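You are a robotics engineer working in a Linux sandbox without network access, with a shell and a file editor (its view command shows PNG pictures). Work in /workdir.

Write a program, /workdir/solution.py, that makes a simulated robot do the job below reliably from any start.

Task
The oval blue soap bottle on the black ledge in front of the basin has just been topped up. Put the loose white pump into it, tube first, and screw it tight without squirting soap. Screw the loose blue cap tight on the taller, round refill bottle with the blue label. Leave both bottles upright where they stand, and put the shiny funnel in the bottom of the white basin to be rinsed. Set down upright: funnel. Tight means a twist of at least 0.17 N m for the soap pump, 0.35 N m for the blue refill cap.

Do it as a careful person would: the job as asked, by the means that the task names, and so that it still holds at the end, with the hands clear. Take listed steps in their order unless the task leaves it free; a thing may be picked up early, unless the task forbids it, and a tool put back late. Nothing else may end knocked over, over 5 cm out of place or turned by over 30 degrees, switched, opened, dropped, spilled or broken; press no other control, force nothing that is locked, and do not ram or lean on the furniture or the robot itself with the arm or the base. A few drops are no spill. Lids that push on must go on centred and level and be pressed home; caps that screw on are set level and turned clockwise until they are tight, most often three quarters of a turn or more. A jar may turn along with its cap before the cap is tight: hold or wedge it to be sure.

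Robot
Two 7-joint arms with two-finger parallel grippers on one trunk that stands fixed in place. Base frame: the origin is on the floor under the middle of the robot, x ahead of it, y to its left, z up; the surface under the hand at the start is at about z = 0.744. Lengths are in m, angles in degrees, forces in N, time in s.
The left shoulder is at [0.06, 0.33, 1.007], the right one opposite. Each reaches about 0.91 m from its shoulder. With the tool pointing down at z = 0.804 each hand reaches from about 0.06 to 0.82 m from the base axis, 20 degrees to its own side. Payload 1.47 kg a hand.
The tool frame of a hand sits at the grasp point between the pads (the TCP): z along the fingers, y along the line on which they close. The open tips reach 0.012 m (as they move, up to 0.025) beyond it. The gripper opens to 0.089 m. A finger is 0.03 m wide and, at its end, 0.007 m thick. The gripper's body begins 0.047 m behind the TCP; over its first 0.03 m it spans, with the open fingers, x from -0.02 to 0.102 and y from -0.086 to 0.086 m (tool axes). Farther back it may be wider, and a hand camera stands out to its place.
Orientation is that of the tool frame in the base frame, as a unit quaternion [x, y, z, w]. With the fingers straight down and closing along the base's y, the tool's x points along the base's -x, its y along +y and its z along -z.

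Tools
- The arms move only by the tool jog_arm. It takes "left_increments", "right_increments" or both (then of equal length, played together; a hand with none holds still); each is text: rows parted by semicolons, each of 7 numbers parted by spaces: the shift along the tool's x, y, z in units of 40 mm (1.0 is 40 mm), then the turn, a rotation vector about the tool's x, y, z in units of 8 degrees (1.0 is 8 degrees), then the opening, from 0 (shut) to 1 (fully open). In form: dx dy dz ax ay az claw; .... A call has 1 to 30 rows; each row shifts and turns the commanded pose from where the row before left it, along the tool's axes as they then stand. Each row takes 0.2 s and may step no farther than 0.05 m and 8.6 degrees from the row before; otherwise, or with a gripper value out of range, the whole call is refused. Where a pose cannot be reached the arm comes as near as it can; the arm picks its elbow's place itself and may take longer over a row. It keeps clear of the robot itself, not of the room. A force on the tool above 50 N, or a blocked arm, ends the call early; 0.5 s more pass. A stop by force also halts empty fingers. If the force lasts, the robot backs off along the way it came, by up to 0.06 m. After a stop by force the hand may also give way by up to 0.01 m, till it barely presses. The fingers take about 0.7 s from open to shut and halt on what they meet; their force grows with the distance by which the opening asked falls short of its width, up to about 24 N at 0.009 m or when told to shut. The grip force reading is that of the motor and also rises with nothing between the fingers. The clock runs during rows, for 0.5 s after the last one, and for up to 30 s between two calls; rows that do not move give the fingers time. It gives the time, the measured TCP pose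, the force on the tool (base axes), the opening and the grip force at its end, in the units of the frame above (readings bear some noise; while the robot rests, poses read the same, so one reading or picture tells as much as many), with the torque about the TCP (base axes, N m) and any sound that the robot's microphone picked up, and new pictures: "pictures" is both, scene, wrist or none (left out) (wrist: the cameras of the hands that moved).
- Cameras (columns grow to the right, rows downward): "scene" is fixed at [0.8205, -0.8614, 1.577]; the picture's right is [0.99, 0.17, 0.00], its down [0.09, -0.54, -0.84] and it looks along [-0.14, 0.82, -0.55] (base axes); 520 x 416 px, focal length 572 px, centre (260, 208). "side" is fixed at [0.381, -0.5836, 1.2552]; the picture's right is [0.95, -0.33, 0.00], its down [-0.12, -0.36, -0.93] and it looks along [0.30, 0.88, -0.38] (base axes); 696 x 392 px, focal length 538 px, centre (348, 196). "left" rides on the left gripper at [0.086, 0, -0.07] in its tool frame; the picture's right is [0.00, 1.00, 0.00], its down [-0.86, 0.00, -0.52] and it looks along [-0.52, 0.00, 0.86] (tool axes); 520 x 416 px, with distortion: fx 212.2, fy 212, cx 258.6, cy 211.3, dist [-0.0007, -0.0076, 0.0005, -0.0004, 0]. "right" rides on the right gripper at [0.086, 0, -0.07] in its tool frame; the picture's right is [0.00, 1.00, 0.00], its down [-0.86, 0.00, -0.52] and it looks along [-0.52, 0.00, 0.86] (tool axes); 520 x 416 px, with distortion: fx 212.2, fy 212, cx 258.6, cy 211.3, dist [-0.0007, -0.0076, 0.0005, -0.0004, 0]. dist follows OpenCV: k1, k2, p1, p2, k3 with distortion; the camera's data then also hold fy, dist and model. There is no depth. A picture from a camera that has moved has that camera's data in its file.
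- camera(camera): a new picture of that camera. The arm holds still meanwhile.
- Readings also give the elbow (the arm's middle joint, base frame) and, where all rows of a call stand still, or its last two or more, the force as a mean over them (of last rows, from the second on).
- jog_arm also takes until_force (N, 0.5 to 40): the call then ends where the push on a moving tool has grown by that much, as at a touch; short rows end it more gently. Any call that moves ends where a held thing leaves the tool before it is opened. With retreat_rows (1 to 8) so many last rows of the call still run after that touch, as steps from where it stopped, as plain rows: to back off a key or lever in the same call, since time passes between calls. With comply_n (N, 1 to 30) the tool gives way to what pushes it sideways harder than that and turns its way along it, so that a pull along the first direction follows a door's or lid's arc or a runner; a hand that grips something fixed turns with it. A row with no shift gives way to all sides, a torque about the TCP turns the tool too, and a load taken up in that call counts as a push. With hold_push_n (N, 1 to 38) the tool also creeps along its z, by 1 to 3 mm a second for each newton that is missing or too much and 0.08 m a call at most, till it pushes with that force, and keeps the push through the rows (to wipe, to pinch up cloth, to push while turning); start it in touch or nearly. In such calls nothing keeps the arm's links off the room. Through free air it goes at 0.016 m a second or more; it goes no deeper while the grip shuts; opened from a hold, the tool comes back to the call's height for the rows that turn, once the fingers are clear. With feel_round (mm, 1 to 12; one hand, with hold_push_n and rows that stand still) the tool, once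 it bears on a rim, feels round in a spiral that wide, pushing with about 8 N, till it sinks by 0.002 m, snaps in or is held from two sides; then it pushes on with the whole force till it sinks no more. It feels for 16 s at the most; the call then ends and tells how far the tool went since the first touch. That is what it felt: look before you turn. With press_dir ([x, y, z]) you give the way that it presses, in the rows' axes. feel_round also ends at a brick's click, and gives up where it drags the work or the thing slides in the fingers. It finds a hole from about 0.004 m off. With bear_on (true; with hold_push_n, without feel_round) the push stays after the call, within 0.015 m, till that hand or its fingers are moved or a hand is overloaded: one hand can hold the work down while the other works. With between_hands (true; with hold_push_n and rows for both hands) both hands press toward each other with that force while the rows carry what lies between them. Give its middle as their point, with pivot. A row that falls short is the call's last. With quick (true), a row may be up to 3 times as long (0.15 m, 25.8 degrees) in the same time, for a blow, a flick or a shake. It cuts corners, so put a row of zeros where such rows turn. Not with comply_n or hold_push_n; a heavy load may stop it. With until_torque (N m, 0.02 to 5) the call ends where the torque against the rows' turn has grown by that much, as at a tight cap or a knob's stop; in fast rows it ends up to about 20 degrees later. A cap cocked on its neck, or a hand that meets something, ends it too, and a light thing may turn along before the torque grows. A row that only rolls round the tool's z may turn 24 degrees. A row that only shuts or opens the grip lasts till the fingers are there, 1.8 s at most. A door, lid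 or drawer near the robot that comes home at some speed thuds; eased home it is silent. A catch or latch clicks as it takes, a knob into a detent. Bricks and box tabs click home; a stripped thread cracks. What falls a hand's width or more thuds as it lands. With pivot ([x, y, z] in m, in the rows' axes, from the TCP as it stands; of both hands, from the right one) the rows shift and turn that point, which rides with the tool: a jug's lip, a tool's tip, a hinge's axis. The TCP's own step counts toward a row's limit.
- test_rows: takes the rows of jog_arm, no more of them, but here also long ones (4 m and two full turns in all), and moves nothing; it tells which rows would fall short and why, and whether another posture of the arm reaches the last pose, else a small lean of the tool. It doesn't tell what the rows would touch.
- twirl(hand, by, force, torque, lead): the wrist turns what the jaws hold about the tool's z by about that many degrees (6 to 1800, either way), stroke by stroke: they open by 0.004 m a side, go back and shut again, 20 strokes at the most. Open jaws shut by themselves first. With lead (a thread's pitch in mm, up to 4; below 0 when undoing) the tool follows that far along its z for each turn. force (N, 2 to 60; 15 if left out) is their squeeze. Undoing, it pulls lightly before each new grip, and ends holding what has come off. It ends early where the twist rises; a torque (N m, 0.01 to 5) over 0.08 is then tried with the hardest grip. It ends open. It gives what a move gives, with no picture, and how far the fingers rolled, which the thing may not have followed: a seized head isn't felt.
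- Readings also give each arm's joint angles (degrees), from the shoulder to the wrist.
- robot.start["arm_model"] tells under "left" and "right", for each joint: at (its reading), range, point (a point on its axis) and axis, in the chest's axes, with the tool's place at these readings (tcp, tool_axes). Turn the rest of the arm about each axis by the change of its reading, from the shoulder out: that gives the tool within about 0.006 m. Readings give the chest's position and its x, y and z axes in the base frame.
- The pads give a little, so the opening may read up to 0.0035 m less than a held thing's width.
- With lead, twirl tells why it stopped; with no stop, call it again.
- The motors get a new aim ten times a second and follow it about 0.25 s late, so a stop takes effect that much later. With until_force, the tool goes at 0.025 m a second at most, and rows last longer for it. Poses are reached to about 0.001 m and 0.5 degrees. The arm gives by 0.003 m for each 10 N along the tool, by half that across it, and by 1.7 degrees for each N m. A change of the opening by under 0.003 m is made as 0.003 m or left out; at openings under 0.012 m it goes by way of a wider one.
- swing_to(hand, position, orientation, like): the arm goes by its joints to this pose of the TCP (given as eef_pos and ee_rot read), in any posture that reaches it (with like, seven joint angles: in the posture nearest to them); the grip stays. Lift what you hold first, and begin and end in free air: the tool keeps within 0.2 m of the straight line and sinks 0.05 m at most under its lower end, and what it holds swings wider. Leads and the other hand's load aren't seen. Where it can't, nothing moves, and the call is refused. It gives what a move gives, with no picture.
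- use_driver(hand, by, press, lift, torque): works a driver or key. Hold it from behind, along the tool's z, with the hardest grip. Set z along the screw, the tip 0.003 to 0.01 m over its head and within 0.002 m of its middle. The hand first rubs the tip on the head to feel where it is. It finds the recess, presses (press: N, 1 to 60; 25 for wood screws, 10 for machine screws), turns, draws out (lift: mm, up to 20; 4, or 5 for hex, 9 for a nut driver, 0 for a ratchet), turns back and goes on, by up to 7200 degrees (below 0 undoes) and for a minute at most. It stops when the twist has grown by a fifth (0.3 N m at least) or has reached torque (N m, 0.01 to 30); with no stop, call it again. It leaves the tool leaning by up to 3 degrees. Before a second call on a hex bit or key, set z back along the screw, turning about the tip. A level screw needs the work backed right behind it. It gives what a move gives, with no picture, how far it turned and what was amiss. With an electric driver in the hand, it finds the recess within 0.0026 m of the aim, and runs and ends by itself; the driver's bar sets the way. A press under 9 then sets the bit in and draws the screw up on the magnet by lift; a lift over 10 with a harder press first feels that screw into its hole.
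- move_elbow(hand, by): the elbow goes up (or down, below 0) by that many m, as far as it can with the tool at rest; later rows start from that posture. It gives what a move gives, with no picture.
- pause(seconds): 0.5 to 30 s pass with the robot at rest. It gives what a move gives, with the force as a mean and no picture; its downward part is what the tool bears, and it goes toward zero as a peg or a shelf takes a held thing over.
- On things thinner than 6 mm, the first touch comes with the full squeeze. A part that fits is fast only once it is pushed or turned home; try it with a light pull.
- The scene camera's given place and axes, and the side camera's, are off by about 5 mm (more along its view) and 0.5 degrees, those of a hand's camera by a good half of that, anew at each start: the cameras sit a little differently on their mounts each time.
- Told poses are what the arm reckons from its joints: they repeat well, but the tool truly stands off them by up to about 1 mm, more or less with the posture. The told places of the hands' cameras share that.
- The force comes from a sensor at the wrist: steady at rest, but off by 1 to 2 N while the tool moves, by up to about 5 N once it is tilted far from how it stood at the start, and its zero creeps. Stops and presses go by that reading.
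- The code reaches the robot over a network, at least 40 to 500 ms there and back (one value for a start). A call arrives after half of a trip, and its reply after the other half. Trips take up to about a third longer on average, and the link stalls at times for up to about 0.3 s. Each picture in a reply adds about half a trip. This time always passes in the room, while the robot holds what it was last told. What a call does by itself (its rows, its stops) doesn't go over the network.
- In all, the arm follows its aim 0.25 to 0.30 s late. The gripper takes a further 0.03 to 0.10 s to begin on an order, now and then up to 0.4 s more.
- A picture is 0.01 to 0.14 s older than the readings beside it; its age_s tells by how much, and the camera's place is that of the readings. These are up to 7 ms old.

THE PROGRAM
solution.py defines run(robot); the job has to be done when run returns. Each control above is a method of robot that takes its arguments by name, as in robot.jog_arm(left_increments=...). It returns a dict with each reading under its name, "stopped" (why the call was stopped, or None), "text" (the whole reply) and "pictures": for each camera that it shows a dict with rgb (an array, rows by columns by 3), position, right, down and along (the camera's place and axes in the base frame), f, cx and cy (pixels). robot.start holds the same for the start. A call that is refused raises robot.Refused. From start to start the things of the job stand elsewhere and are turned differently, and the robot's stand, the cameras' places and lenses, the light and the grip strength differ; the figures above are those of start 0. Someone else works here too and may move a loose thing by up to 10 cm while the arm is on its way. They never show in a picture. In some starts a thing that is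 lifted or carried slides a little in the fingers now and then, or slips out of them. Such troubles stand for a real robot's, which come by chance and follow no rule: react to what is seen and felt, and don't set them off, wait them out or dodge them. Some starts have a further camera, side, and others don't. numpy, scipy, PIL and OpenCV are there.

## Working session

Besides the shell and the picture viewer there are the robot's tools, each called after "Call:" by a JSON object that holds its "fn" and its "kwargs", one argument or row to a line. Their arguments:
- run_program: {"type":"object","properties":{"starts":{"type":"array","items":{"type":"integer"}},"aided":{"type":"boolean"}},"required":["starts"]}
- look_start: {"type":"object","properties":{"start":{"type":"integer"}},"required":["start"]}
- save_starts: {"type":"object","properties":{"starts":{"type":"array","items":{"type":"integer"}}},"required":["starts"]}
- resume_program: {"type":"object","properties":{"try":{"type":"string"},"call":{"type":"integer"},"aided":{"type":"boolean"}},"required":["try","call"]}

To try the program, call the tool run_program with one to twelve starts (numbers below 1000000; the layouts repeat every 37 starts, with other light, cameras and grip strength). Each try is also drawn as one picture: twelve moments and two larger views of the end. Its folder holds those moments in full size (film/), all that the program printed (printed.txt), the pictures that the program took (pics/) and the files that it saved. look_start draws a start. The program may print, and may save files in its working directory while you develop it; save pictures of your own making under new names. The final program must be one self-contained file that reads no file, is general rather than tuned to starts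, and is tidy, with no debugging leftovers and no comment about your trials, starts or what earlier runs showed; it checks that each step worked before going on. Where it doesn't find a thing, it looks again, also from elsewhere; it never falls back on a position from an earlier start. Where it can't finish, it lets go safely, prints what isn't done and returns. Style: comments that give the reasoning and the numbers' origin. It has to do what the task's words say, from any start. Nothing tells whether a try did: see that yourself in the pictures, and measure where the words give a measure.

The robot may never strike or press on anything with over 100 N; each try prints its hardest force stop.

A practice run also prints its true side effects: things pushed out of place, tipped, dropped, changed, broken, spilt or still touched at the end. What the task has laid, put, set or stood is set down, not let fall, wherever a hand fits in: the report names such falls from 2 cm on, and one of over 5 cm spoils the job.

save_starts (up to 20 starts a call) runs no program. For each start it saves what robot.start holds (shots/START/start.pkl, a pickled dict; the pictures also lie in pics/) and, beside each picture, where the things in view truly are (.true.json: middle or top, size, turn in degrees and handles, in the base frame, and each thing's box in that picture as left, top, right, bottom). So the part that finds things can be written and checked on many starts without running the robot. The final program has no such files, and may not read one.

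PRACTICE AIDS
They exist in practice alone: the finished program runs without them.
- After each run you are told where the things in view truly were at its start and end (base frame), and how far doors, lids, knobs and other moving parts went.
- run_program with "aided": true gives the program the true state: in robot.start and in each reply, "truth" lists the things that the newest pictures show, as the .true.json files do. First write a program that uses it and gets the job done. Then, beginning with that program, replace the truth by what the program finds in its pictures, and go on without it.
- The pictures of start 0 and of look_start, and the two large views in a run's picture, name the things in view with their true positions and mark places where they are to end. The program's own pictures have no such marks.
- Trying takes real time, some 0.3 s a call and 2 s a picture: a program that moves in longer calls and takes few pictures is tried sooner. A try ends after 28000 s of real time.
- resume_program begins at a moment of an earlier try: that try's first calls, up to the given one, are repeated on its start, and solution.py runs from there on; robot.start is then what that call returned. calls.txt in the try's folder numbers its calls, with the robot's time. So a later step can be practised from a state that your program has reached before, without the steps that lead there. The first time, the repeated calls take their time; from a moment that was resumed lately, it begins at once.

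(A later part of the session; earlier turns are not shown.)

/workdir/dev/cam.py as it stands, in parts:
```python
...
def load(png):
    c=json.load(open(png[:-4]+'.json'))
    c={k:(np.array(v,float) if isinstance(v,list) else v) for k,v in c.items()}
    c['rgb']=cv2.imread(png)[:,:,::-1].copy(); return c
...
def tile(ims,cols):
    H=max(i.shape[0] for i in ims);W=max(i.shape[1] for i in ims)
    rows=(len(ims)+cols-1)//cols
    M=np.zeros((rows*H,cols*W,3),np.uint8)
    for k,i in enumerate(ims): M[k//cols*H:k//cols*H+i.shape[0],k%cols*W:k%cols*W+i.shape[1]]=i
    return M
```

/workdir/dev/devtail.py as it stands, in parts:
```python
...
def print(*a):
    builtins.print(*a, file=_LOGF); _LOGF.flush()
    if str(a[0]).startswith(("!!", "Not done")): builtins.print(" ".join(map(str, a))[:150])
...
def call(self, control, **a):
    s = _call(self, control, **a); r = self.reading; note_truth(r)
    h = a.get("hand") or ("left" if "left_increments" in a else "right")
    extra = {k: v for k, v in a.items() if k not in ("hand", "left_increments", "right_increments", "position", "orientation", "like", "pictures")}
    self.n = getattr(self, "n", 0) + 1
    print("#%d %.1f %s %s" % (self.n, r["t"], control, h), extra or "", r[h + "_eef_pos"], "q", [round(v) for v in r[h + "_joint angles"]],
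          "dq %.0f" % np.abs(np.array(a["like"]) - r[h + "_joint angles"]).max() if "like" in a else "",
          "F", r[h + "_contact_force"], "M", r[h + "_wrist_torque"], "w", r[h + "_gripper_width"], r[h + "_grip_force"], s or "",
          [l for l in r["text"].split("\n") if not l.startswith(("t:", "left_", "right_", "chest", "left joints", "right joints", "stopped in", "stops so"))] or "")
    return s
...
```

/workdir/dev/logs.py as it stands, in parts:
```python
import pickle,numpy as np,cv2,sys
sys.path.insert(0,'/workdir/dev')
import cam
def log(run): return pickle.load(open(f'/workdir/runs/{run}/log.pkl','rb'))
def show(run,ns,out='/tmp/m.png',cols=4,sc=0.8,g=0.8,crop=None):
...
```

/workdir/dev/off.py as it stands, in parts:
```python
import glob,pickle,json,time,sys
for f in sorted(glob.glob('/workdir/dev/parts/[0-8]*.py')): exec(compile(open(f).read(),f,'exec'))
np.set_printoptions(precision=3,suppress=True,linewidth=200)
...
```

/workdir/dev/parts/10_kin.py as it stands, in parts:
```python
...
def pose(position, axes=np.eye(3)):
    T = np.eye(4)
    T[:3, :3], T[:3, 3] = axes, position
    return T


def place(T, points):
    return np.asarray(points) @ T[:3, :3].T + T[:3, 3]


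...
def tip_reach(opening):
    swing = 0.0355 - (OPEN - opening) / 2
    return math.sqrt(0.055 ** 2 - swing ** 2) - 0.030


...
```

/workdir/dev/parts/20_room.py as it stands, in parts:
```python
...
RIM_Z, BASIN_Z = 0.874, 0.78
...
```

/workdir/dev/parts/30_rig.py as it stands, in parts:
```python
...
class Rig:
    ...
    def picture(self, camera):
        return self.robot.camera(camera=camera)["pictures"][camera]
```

View /tmp/m.png

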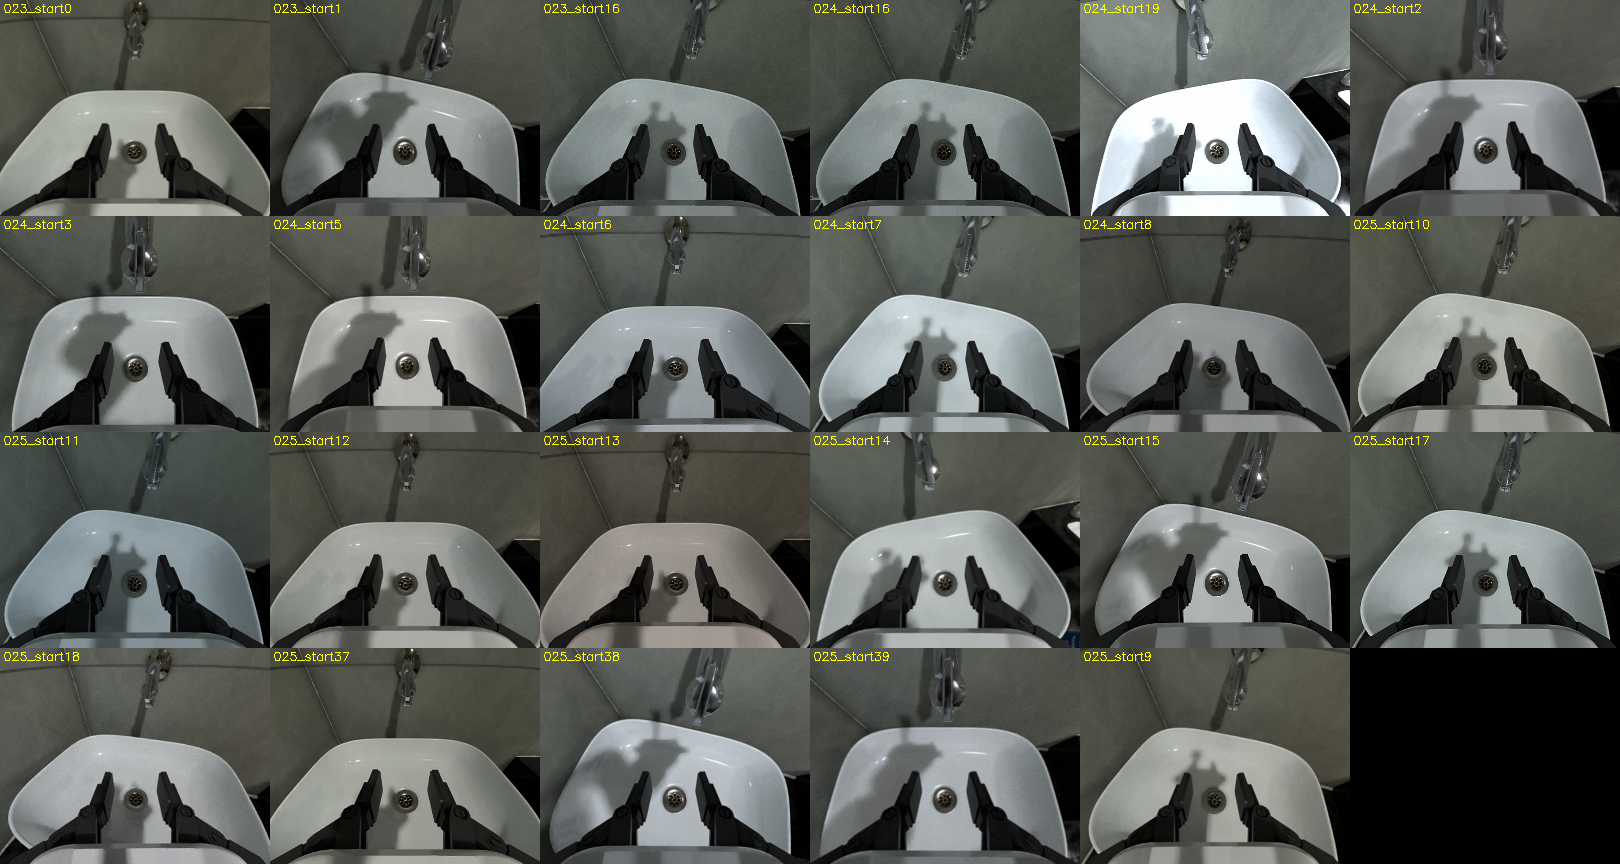

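View /tmp/n.png

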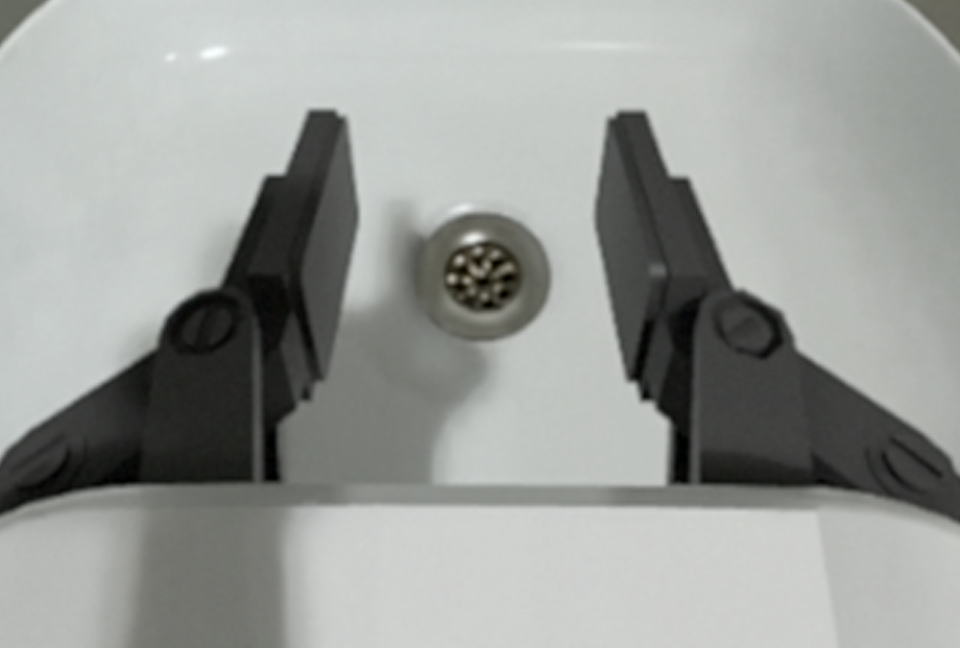

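```bash
cd /workdir; cat > dev/parts/25_shapes.py <<'E'


BRIGHT, DARK, BLUE, MILKY, GLASS = (1, 0, 0.3), (-1, 0, 0), (0, 1, 0.2), (0.4, 0.5, 0.6), (0, 0.7, 0.7)


def rings(profile, n=32):
    """Points round the z axis for rows (z, radius) or (z, half length, half width), in mm."""
    angles = np.linspace(0, 2 * np.pi, n, endpoint=False)
    return np.array([(row[1] * np.cos(a), row[-1] * np.sin(a), row[0]) for row in profile for a in angles]) / 1000


def block(xs, ys, zs):
    return np.array([(x, y, z) for x in xs for y in ys for z in zs]) / 1000


def finger_shape(opening):
    """The blade, pad and rib of each finger, then its knuckle and link; last the gripper's body."""
    F = FINGER
    blade = [block((-F[0], F[0]), (F[1], F[2]), (-40, F[3])), block((-F[4], F[4]), (F[5], 2), (-F[6], -F[7])),
             block((-F[8], F[8]), (2, F[9]), (-40, -F[10]))]
    joint = [block((-14, 20), (3.5, 19), (-70, -34)), np.r_[block((-14, 14), (14, 20), (-38,)), block((-14, 14), (10, 50), (-66,))]]
    tip = np.array([0, opening / 2, tip_reach(opening)])
    return ([(part + tip) * (1, side, 1) for part in blade for side in (1, -1)],
            [(part + tip) * (1, side, 1) for part in joint for side in (1, -1)] + [block((-37, 38), (-56, 56), (-62, -46))])


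FINGER = [15, 2, 7, 0, 14, 0, 37, 1, 15, 10.5, 19]
RIM = np.array([(0.065 * np.sign(math.cos(a)) + 0.11 * math.cos(a), 0.13 * np.sign(math.sin(a)) + 0.11 * math.sin(a), RIM_Z)
                for a in np.radians(np.arange(0.01, 360, 5))])
E
cat > dev/parts/35_view.py <<'E'


class View:
    """A picture, the camera that took it, and what hides the things from that camera."""

    def __init__(self, picture, mount=np.eye(4)):
        axes = Rotation.from_matrix(np.column_stack([picture[k] for k in ("right", "down", "along")])).as_matrix()
        self.camera = pose(picture["position"], axes) @ mount
        self.focal = np.array([picture["f"], picture.get("fy", picture["f"])])
        self.centre = np.array([picture["cx"], picture["cy"]])
        self.lens = picture.get("dist", np.zeros(5))
        rgb = np.asarray(picture["rgb"], np.float32)
        root = np.sqrt((rgb + 3) / (np.percentile(rgb, 95, axis=(0, 1)).astype(np.float32) + 3))
        looks = np.dstack([root.mean(2), root[..., 2] - root[..., 0]])
        self.looks = {reach: cv2.GaussianBlur(looks, (0, 0), 0.6 * reach) for reach in (1, 2, 4, 8)}
        self.cover = np.full(rgb.shape[:2], 9, np.float32)
        self.cover[:3] = self.cover[-3:] = self.cover[:, :3] = self.cover[:, -3:] = 0

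    def project(self, P):
        """Pixels and depths; what is behind the camera or far off its axis gets a depth of 99."""
        C = (P - self.camera[:3, 3]) @ self.camera[:3, :3]
        depth = np.maximum(C[..., 2], 0.01)
        x, y = np.clip(C[..., 0] / depth, -2.5, 2.5), np.clip(C[..., 1] / depth, -2.5, 2.5)
        k1, k2, p1, p2, k3 = self.lens
        r = np.minimum(x * x + y * y, 3)
        bulge = 1 + r * (k1 + r * (k2 + r * k3))
        u = x * bulge + 2 * p1 * x * y + p2 * (r + 2 * x * x)
        v = y * bulge + 2 * p2 * x * y + p1 * (r + 2 * y * y)
        return (np.stack([u, v], -1) * self.focal + self.centre).astype(np.float32), np.where(C[..., 2] > 0.01, depth, 99)

    def hide(self, parts, cover=None):
        """Enters convex parts into the map of the nearest thing at each pixel."""
        cover = self.cover if cover is None else cover
        for part in parts:
            pixels, depth = self.project(part)
            if np.median(depth) < 9:
                layer = np.full_like(cover, 9)
                hull = cv2.convexHull(np.rint(pixels).astype(np.int32))
                cv2.fillConvexPoly(layer, hull, float(np.median(depth)))
                cv2.polylines(layer, [hull], True, float(np.median(depth)), 4)
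                np.minimum(cover, layer, out=cover)
        return cover

    def outline(self, shape, T, spacing):
        """Samples of the outline of a shape at T: points in its own frame, outward normals in the picture, looks."""
        hulls, samples = [], []
        for points, look in shape:
            pixels = self.project(place(T, points))[0]
            order = cv2.convexHull(pixels, returnPoints=False)[:, 0]
            order = np.r_[order, order[0]]
            sides = np.diff(pixels[order], axis=0)
            way = np.r_[0, np.cumsum(np.linalg.norm(sides, axis=1))]
            marks = np.arange(spacing / 2, way[-1], spacing)
            along = sides[np.searchsorted(way, marks) - 1]
            hulls.append(pixels[order])
            samples.append(np.column_stack([*(np.interp(marks, way, c) for c in np.c_[points, pixels][order].T),
                                            along[:, ::-1] * (1, -1) / np.linalg.norm(along, axis=1, keepdims=True),
                                            np.tile(look, (len(marks), 1))]))
        kept = [row for i, rows in enumerate(samples) for row in rows
                if np.ptp(shape[i][0][:, 2]) == 0 or all(cv2.pointPolygonTest(hull, tuple(row[3:5] + row[5:7]), False) < 0
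                                                         for j, hull in enumerate(hulls) if j != i)]
        kept = np.reshape(kept, (-1, 10))
        return kept[:, :3], kept[:, 5:7].astype(np.float32), kept[:, 7:].astype(np.float32)

    def support(self, outline, poses, reach, cover):
        """For each pose and sample: how well an edge there shows (-1 to 1), and whether the sample is in sight."""
        points, normals, look = outline
        pixels, depth = self.project(points @ poses[:, :3, :3].transpose(0, 2, 1) + poses[:, None, :3, 3])
        inner, outer = (cv2.remap(self.looks[reach], pixels + side * reach * normals, None, cv2.INTER_LINEAR) for side in (-1, 1))
        step = inner - outer
        edge = step[..., 0] * look[:, 0] + step[..., 1] * look[:, 1] + np.abs(step[..., 0]) * look[:, 2]
        return edge / (np.abs(edge) + 0.1), cv2.remap(cover, pixels, None, cv2.INTER_NEAREST) > depth


def moved(T, steps, frame):
    """T shifted (m) and turned (radians) by each row of steps, along and about the axes of `frame`."""
    D = np.tile(np.eye(4), (len(steps), 1, 1))
    D[:, :3, :3], D[:, :3, 3] = Rotation.from_rotvec(steps[:, 3:]).as_matrix(), steps[:, :3]
    return frame @ D @ np.linalg.inv(frame) @ T


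def fit(shape, start, spread, views, frame=None, reaches=(4, 2, 1), covers=None):
    """The pose near `start` whose outline the views show best, and the mean support of what is in sight of it."""
    frame = pose(start[:3, 3]) if frame is None else frame
    spread = np.array(spread, float) * np.repeat([0.001, math.pi / 180], 3)
    covers = covers or [view.cover for view in views]
    random = np.random.default_rng(0)
    best, scatter = np.zeros(6), np.eye(6)
    for reach in reaches:
        T = moved(start, best[None] * spread, frame)[0]
        outlines = [view.outline(shape, T, 1 + reach) for view in views]
        for round_ in range(7 if reach == 1 else 3):
            tries = best + random.normal(size=(160, 6)) @ np.linalg.cholesky(scatter).T * (spread > 0)
            poses = moved(start, tries * spread, frame)
            score = -0.25 * np.sum(tries ** 2, 1)
            for view, outline, cover in zip(views, outlines, covers):
                if len(outline[0]):
                    edges, seen = view.support(outline, poses, reach, cover)
                    score += (edges - 0.2) * seen @ np.ones(len(outline[0]))
            elite = tries[np.argsort(-score)[:20]]
            scatter = 0.25 * scatter + 0.75 * (elite - best).T @ (elite - best) / len(elite) + 1e-6 * np.eye(6)
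            best = elite.mean(0)
    T = moved(start, best[None] * spread, frame)[0]
    edges = [np.extract(*view.support(outline, T[None], 1, cover)[::-1])
             for view, outline, cover in zip(views, outlines, covers) if len(outline[0])]
    return T, np.concatenate([[]] + edges)
E
cat > dev/vis.py <<'E'
import glob,pickle,json,time,sys,os
for f in sorted(glob.glob('/workdir/dev/parts/[0-8]*.py')): exec(compile(open(f).read(),f,'exec'))
sys.path.insert(0,'/workdir/dev'); import cam
np.set_printoptions(precision=2,suppress=True,linewidth=200)
RUNS=sorted(d.split('/')[-1] for d in glob.glob('/workdir/runs/02[345]*') if '023_start16' not in d)
def log(run): return pickle.load(open(f'/workdir/runs/{run}/log.pkl','rb'))
def tool_of(e,h): return pose(e['read'][h+'_eef_pos'],Rotation.from_quat(e['read'][h+'_ee_rot']).as_matrix())
def overlay(pic,view,items,sc=3,g=0.7,box=None,label='',cover=None):
    im=cv2.resize((255*(pic['rgb'][:,:,::-1]/max(100,np.percentile(pic['rgb'],99))).clip(0,1)**g).astype(np.uint8),None,fx=sc,fy=sc,interpolation=cv2.INTER_CUBIC); allp=[]
    for shape,T in items:
        o=view.outline(shape,T,2.5)
        if not len(o[0]): continue
        e,s=view.support(o,T[None],1,view.cover if cover is None else cover); uv=view.project(place(T,o[0]))[0]; allp.append(uv)
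        for u,a,b in zip((uv+0.5)*sc-0.5,e[0],s[0]):
            x,y=int(round(u[0])),int(round(u[1]))
            cv2.rectangle(im,(x,y),(x+(sc>2),y+(sc>2)),(255,128,0) if not b else (0,255,0) if a>0.25 else (0,0,255),-1)
    if isinstance(box,int):
        c=np.vstack(allp).mean(0) if allp else np.array([260,208]); c=np.clip(c,box,np.array(pic['rgb'].shape[1::-1])-box); box=[c[0]-box,c[1]-box,c[0]+box,c[1]+box]
    if box is not None: im=im[int(box[1]*sc):int(box[3]*sc),int(box[0]*sc):int(box[2]*sc)].copy()
    cv2.putText(im,label,(3,12),0,0.42,(0,255,255),1); return im
def calpics():
    out=[]
    for r in RUNS:
        L=[e for e in log(r) if e['cam']!='scene']; out+=[(r,L[0]),(r,L[2])]
    return out
E
cat > /tmp/t.py <<'E'
exec(open('/workdir/dev/vis.py').read())
C=calpics(); pickle.dump(C,open('/tmp/cal.pkl','wb')); ims=[]
for r,e in C[:4]:
    h=e['cam']; v=View(e['pic']); T=tool_of(e,h); bl,rest=finger_shape(e['read'][h+'_gripper_width'])
    shape=[(p,DARK) for p in bl]; t=time.time()
    T2,ed=fit(shape,T,[2,2,2,.2,.2,.2],[v],frame=v.camera); print(time.time()-t,ed.mean(),len(ed),(np.linalg.inv(T)@T2)[:3,3]*1000)
    ims.append(overlay(e['pic'],v,[(shape+[(p,DARK) for p in rest],T2)],3,.7,(130,220,390,390),r))
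cv2.imwrite('/tmp/m.png',cam.tile(ims,2))
E
python /tmp/t.py
```

```text
0.039649248123168945 0.5707961946002584 282 [-0.2  -1.82 -0.38]
0.04296088218688965 0.5933993313646613 312 [ 1.01 -1.56 -8.33]
0.03744029998779297 0.586722450965399 284 [-1.47 -1.01 -0.26]
0.03643441200256348 0.5571852503352643 283 [ 0.7  -2.79  0.87]
```

View /tmp/m.png

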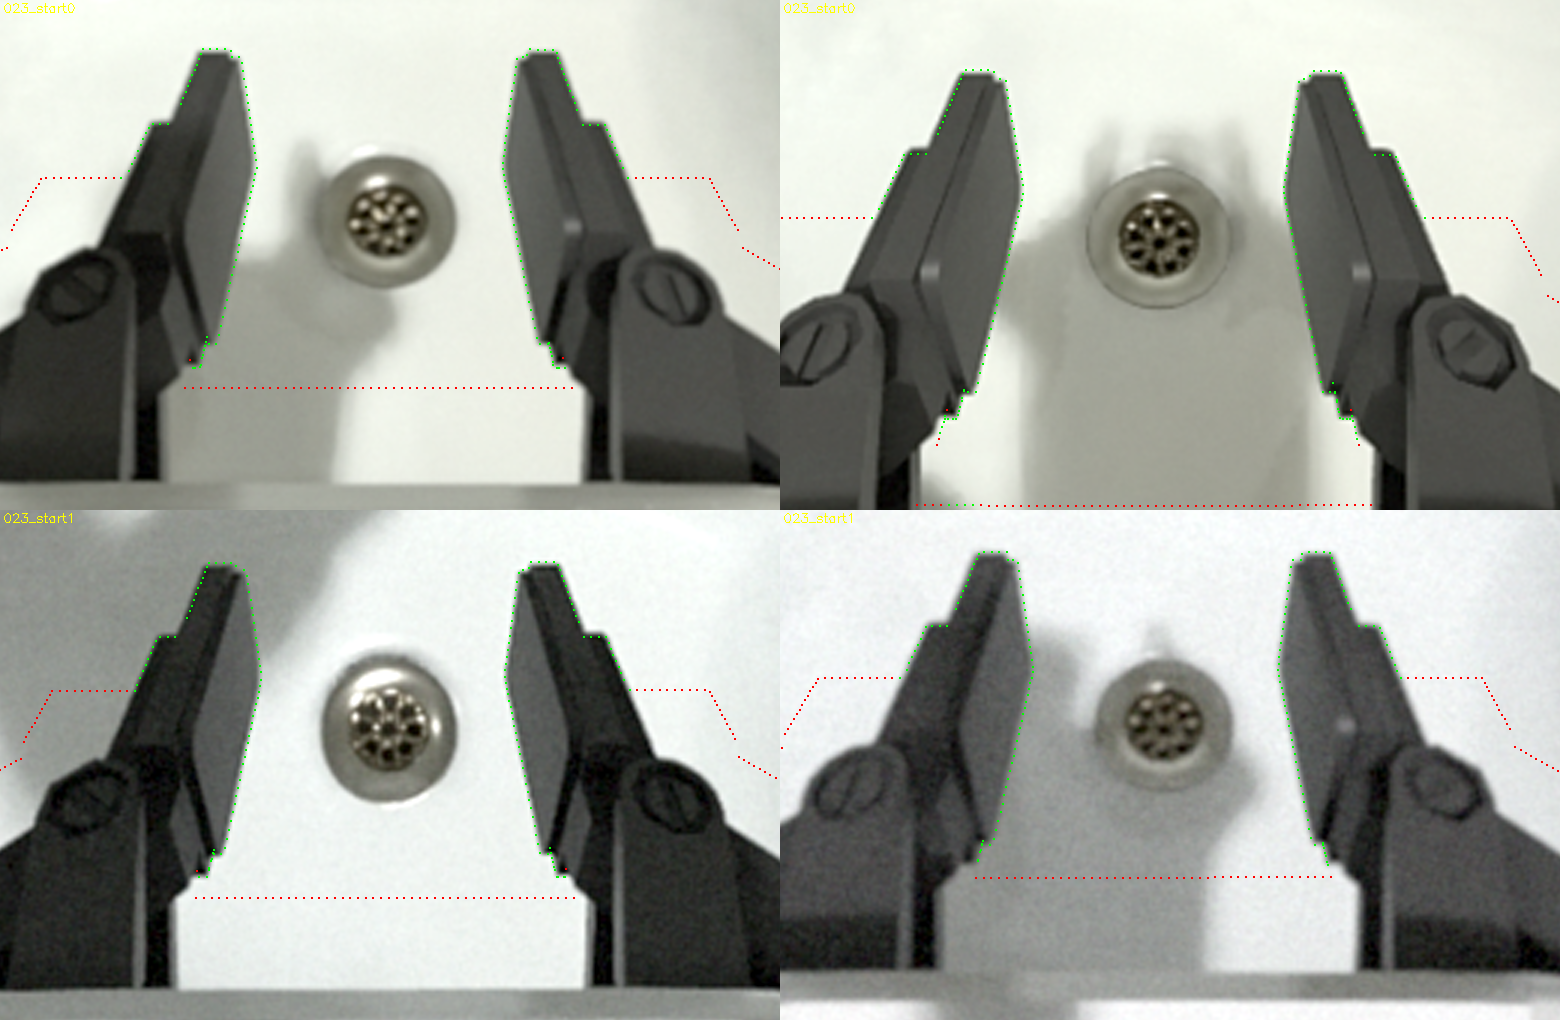

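```bash
cd /workdir; ls dev dev/parts; wc -l dev/parts/*.py
```

```text
dev:
cam.py
devtail.py
events.sh
exp.sh
lib0.py
logs.py
mont.py
off.py
parts
plan.py
rep.py
run_aided.py
short.sh
stubs.py
summ.py
vis.py

dev/parts:
10_kin.py
20_room.py
25_shapes.py
30_rig.py
35_view.py
50_steps.py
  132 dev/parts/10_kin.py
   60 dev/parts/20_room.py
   29 dev/parts/25_shapes.py
  242 dev/parts/30_rig.py
  106 dev/parts/35_view.py
  328 dev/parts/50_steps.py
  897 total
```

```bash
cd /workdir; cat dev/parts/00*.py dev/parts/10_kin.py dev/parts/20_room.py dev/parts/25_shapes.py
```

```text
import math

import cv2
import numpy as np
from scipy import ndimage, optimize
from scipy.spatial.distance import cdist
from scipy.spatial.transform import Rotation

UP = np.array([0.0, 0.0, 1.0])
OTHER = {"left": "right", "right": "left"}
LEDGE_Z = 0.744
OPEN = 0.0889


def unit(v):
    return np.asarray(v, float) / np.linalg.norm(v)


def heading(degrees):
    return np.array([math.cos(math.radians(degrees)), math.sin(math.radians(degrees)), 0.0])


def azimuth(v):
    return math.degrees(math.atan2(v[1], v[0]))


def turn(axis, degrees):
    return Rotation.from_rotvec(unit(axis) * math.radians(degrees)).as_matrix()


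def pose(position, axes=np.eye(3)):
    T = np.eye(4)
    T[:3, :3], T[:3, 3] = axes, position
    return T


def place(T, points):
    return np.asarray(points) @ T[:3, :3].T + T[:3, 3]


def shifted(T, by):
    return pose(T[:3, 3] + by, T[:3, :3])


def backed(T, by):
    return shifted(T, -by * T[:3, 2])


def about(centre, degrees):
    R = turn(UP, degrees)
    return pose(centre - R @ centre, R)


def tool_axes(facing, lean):
    """lean 0: fingers down, camera toward azimuth `facing`; lean 90: fingers point that way, camera on top."""
    x = heading(facing)
    down = np.column_stack([x, np.cross(-UP, x), -UP])
    return down @ turn([0, 1, 0], lean)


def between(A, B, step, degrees):
    spin = Rotation.from_matrix(A[:3, :3].T @ B[:3, :3]).as_rotvec()
    way = B[:3, 3] - A[:3, 3]
    n = max(1, math.ceil(np.linalg.norm(way) / step), math.ceil(math.degrees(np.linalg.norm(spin)) / degrees))
    return [pose(A[:3, 3] + way * i / n, A[:3, :3] @ Rotation.from_rotvec(spin * i / n).as_matrix())
            for i in range(1, n + 1)]


def tip_reach(opening):
    swing = 0.0355 - (OPEN - opening) / 2
    return math.sqrt(0.055 ** 2 - swing ** 2) - 0.030


def hand_balls(opening):
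    y, z = opening / 2, tip_reach(opening)
    half = [(x, y + 0.004, z - back, 0.004) for x in (-0.011, 0.011) for back in (0.006, 0.018)]
    half += [(0, y + 0.009, z - 0.033, 0.013), (0, y + 0.012, z - 0.046, 0.014), (0, y + 0.026, z - 0.061, 0.016),
             (0, 0.03, -0.068, 0.023), (0, 0.024, -0.095, 0.034), (0, 0.018, -0.13, 0.04), (-0.043, 0.009, -0.096, 0.02)]
    middle = [(0, 0, -0.069, 0.023), (0.086, 0, -0.078, 0.02), (0.056, 0, -0.106, 0.013),
              (0, 0, -0.17, 0.048), (0, 0, -0.21, 0.052), (0, 0, -0.25, 0.06)]
    return np.array(half + [(x, -y, z, r) for x, y, z, r in half] + middle)


class Arm:
    def __init__(self, start, hand):
        model = start["arm_model"][hand]
        chest = pose(start["chest position"], np.array(start["chest axes"]).T)
        self.zero = np.radians(model["at"])
        self.low, self.high = np.radians(model["range"]).T
        self.points = place(chest, model["point"])
        self.axes = np.array([unit(chest[:3, :3] @ a) for a in model["axis"]])
        self.tool = chest @ pose(model["tcp"], Rotation.from_matrix(np.array(model["tool_axes"]).T).as_matrix())
        self.cross = np.array([np.cross(np.eye(3), a) for a in self.axes])

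    def forward(self, Q):
        angle = (Q - self.zero)[..., None, None]
        turns = np.eye(3) + np.sin(angle) * self.cross + (1 - np.cos(angle)) * (self.cross @ self.cross)
        R, t = np.tile(np.eye(3), (len(Q), 1, 1)), np.zeros((len(Q), 3))
        points, axes = [], []
        for j in range(7):
            points.append(R @ self.points[j] + t)
            axes.append(R @ self.axes[j])
            R = R @ turns[:, j]
            t = points[-1] - R @ self.points[j]
        return R @ self.tool[:3, 3] + t, R @ self.tool[:3, :3], np.stack(points, 1), np.stack(axes, 1)

    def solve(self, Q, T, rounds):
        for i in range(rounds + 1):
            tcp, R, points, axes = self.forward(Q)
            miss = np.c_[T[:3, 3] - tcp, 0.25 * Rotation.from_matrix(T[:3, :3] @ R.transpose(0, 2, 1)).as_rotvec()]
            J = np.concatenate([np.cross(axes, tcp[:, None] - points), 0.25 * axes], 2)
            JJ = J.transpose(0, 2, 1) @ J
            if i == rounds:
                return Q, np.sqrt(np.abs(np.linalg.eigvalsh(JJ)[:, 0])) * (np.linalg.norm(miss, axis=1) < 0.001)
            step = (J @ np.linalg.solve(JJ + 1e-4 * np.eye(6), miss[..., None]))[..., 0]
            step /= np.maximum(1, np.abs(step).max(1, keepdims=True) / 0.5)
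            Q = np.clip(Q + step, self.low, self.high)

    def balls(self, Q, carried):
        tcp, R, points, axes = self.forward(Q)
        shoulder, top, elbow, wrist = points[:, 1], points[:, 2], points[:, 3], points[:, 4]
        along = axes[:, 4] * np.sign(np.sum(axes[:, 4] * (wrist - elbow), 1, keepdims=True))
        links = [(shoulder - 0.14 * UP, 0.07), (shoulder, 0.07), (shoulder - 0.08 * axes[:, 1], 0.06),
                 (0.65 * shoulder + 0.35 * top - 0.06 * axes[:, 1], 0.065), (0.35 * shoulder + 0.65 * top, 0.065),
                 (elbow - 0.02 * axes[:, 3], 0.065), (elbow + 0.085 * axes[:, 3], 0.06),
                 (0.65 * elbow + 0.35 * (wrist - 0.22 * along) + 0.075 * axes[:, 3], 0.06),
                 (wrist - 0.25 * along + 0.03 * axes[:, 3], 0.06), (wrist - 0.18 * along, 0.055),
                 (wrist - 0.12 * along - 0.01 * axes[:, 5], 0.06), (wrist - 0.06 * along - 0.04 * axes[:, 5], 0.055),
                 (wrist - 0.055 * axes[:, 5], 0.055), (wrist, 0.06)]
        centres = np.concatenate([np.stack([centre for centre, _ in links], 1),
                                  tcp[:, None] + carried[:, :3] @ R.transpose(0, 2, 1)], 1)
        return centres, np.r_[[radius + 0.006 for _, radius in links], carried[:, 3]]


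class Unfinished(Exception):
    """A step did not work out; the text says why."""


class Dropped(Unfinished):
    """The thing in the hand has left it."""


def box_distance(P, low, high):
    q = np.maximum(np.array(low) - P, P - np.array(high))
    return np.linalg.norm(np.maximum(q, 0), axis=-1) + np.minimum(q.max(-1), 0)


def rim_distance(P):
    return box_distance(P[..., :2], (-0.065, -0.13), (0.065, 0.13)) - 0.11


RIM_Z, BASIN_Z = 0.874, 0.78
LEDGE_X, COUNTER_Y, WALL_Y = -0.307, -0.262, 0.275
TOPS = [((LEDGE_X, -1.2, 0), (0.3, 0.3, LEDGE_Z)), ((-0.72, -1.2, 0), (0.3, COUNTER_Y, LEDGE_Z))]
FIXTURES = [((-0.72, WALL_Y, 0), (0.3, 0.4, 2.5)),  # side wall
            ((-0.735, WALL_Y - 0.005, 0), (-0.69, 0.4, 2.5)),  # door frame at its end
            ((0.24, -1.2, 0), (0.4, 0.4, 2.5)),  # back wall
            ((-0.29, 0.225, 1.2), (0.06, 0.3, 1.36)),  # towel hook
            ((0.08, -0.03, 0.98), (0.3, 0.03, 1.1)),  # tap
            ((-0.30, -1.2, 0), (0.3, -0.55, 1.0))]  # toiletries on the counter
OWN_STAND = [((-0.3, -0.45, 0), (0.175, 0.45, 0.745)), ((-0.15, -0.03, 0), (-0.08, 0.03, 2.0)),
             ((-0.15, -0.09, 1.45), (0.06, 0.09, 2.0)), ((-0.5, -1.0, 0), (-0.2, 1.0, 2.0))]


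def room_clearance(room, centres, radii):
    P = place(np.linalg.inv(room), centres)
    out, z = rim_distance(P), P[..., 2]
    bowl = np.stack([out + 0.2 * np.maximum(0, RIM_Z - 0.03 - z), z], -1)
    solid = [box_distance(P, *box) for box in FIXTURES] + [box_distance(centres, *box) for box in OWN_STAND]
    solid.append(box_distance(bowl, (-0.015, 0), (0, RIM_Z)))
    level = [box_distance(P, *box) for box in TOPS] + [box_distance(bowl, (-1, 0), (-0.01, BASIN_Z))]
    return np.minimum(np.min(solid, 0) - radii, 5 * (np.min(level, 0) - radii))


def ring(radius, z, r, n=8):
    return [(radius * math.cos(2 * math.pi * i / n), radius * math.sin(2 * math.pi * i / n), z, r) for i in range(n)]


BALLS = {
    "soap": np.array([(x, 0, z, 0.029) for x in (-0.013, 0.013) for z in (0.03, 0.05, 0.068)]
                     + [(0, 0, 0.086, 0.025), (0, 0, 0.11, 0.015)]),
    "refill": np.array([(0, 0, z, 0.035) for z in (0.03, 0.05, 0.07, 0.09, 0.105, 0.118)] + [(0, 0, 0.16, 0.018)]),
    "cap": np.array(ring(0.009, 0.009, 0.008, 4)),
    "funnel": np.array(ring(0.03, 0.007, 0.006) + [(0, 0, 0.022, 0.021), (0, 0, 0.05, 0.007), (0, 0, 0.072, 0.006)]),
    "pump": np.array([(0, 0, 0, 0.0135), (0, 0, 0.02, 0.007), (0, 0, 0.036, 0.009), (0.018, 0, 0.037, 0.006),
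                      (0.032, 0, 0.036, 0.006), (0, 0, -0.022, 0.007), (0, 0, -0.04, 0.004), (0, 0, -0.06, 0.003),
                      (-0.002, 0, -0.08, 0.003), (-0.005, 0, -0.106, 0.003)]),
}


def balls_of(name, T):
    return np.c_[place(T, BALLS[name][:, :3]), BALLS[name][:, 3]]


BRIGHT, DARK, BLUE, MILKY, GLASS = (1, 0, 0.3), (-1, 0, 0), (0, 1, 0.2), (0.4, 0.5, 0.6), (0, 0.7, 0.7)


def rings(profile, n=32):
    """Points round the z axis for rows (z, radius) or (z, half length, half width), in mm."""
    angles = np.linspace(0, 2 * np.pi, n, endpoint=False)
    return np.array([(row[1] * np.cos(a), row[-1] * np.sin(a), row[0]) for row in profile for a in angles]) / 1000


def block(xs, ys, zs):
    return np.array([(x, y, z) for x in xs for y in ys for z in zs]) / 1000


def finger_shape(opening):
    """The blade, pad and rib of each finger, then its knuckle and link; last the gripper's body."""
    F = FINGER
    blade = [block((-F[0], F[0]), (F[1], F[2]), (-40, F[3])), block((-F[4], F[4]), (F[5], 2), (-F[6], -F[7])),
             block((-F[8], F[8]), (2, F[9]), (-40, -F[10]))]
    joint = [block((-14, 20), (3.5, 19), (-70, -34)), np.r_[block((-14, 14), (14, 20), (-38,)), block((-14, 14), (10, 50), (-66,))]]
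    tip = np.array([0, opening / 2, tip_reach(opening)])
    return ([(part + tip) * (1, side, 1) for part in blade for side in (1, -1)],
            [(part + tip) * (1, side, 1) for part in joint for side in (1, -1)] + [block((-37, 38), (-56, 56), (-62, -46))])


FINGER = [15, 2, 7, 0, 14, 0, 37, 1, 15, 10.5, 19]
RIM = np.array([(0.065 * np.sign(math.cos(a)) + 0.11 * math.cos(a), 0.13 * np.sign(math.sin(a)) + 0.11 * math.sin(a), RIM_Z)
                for a in np.radians(np.arange(0.01, 360, 5))])cat: 'dev/parts/00*.py': No such file or directory
```

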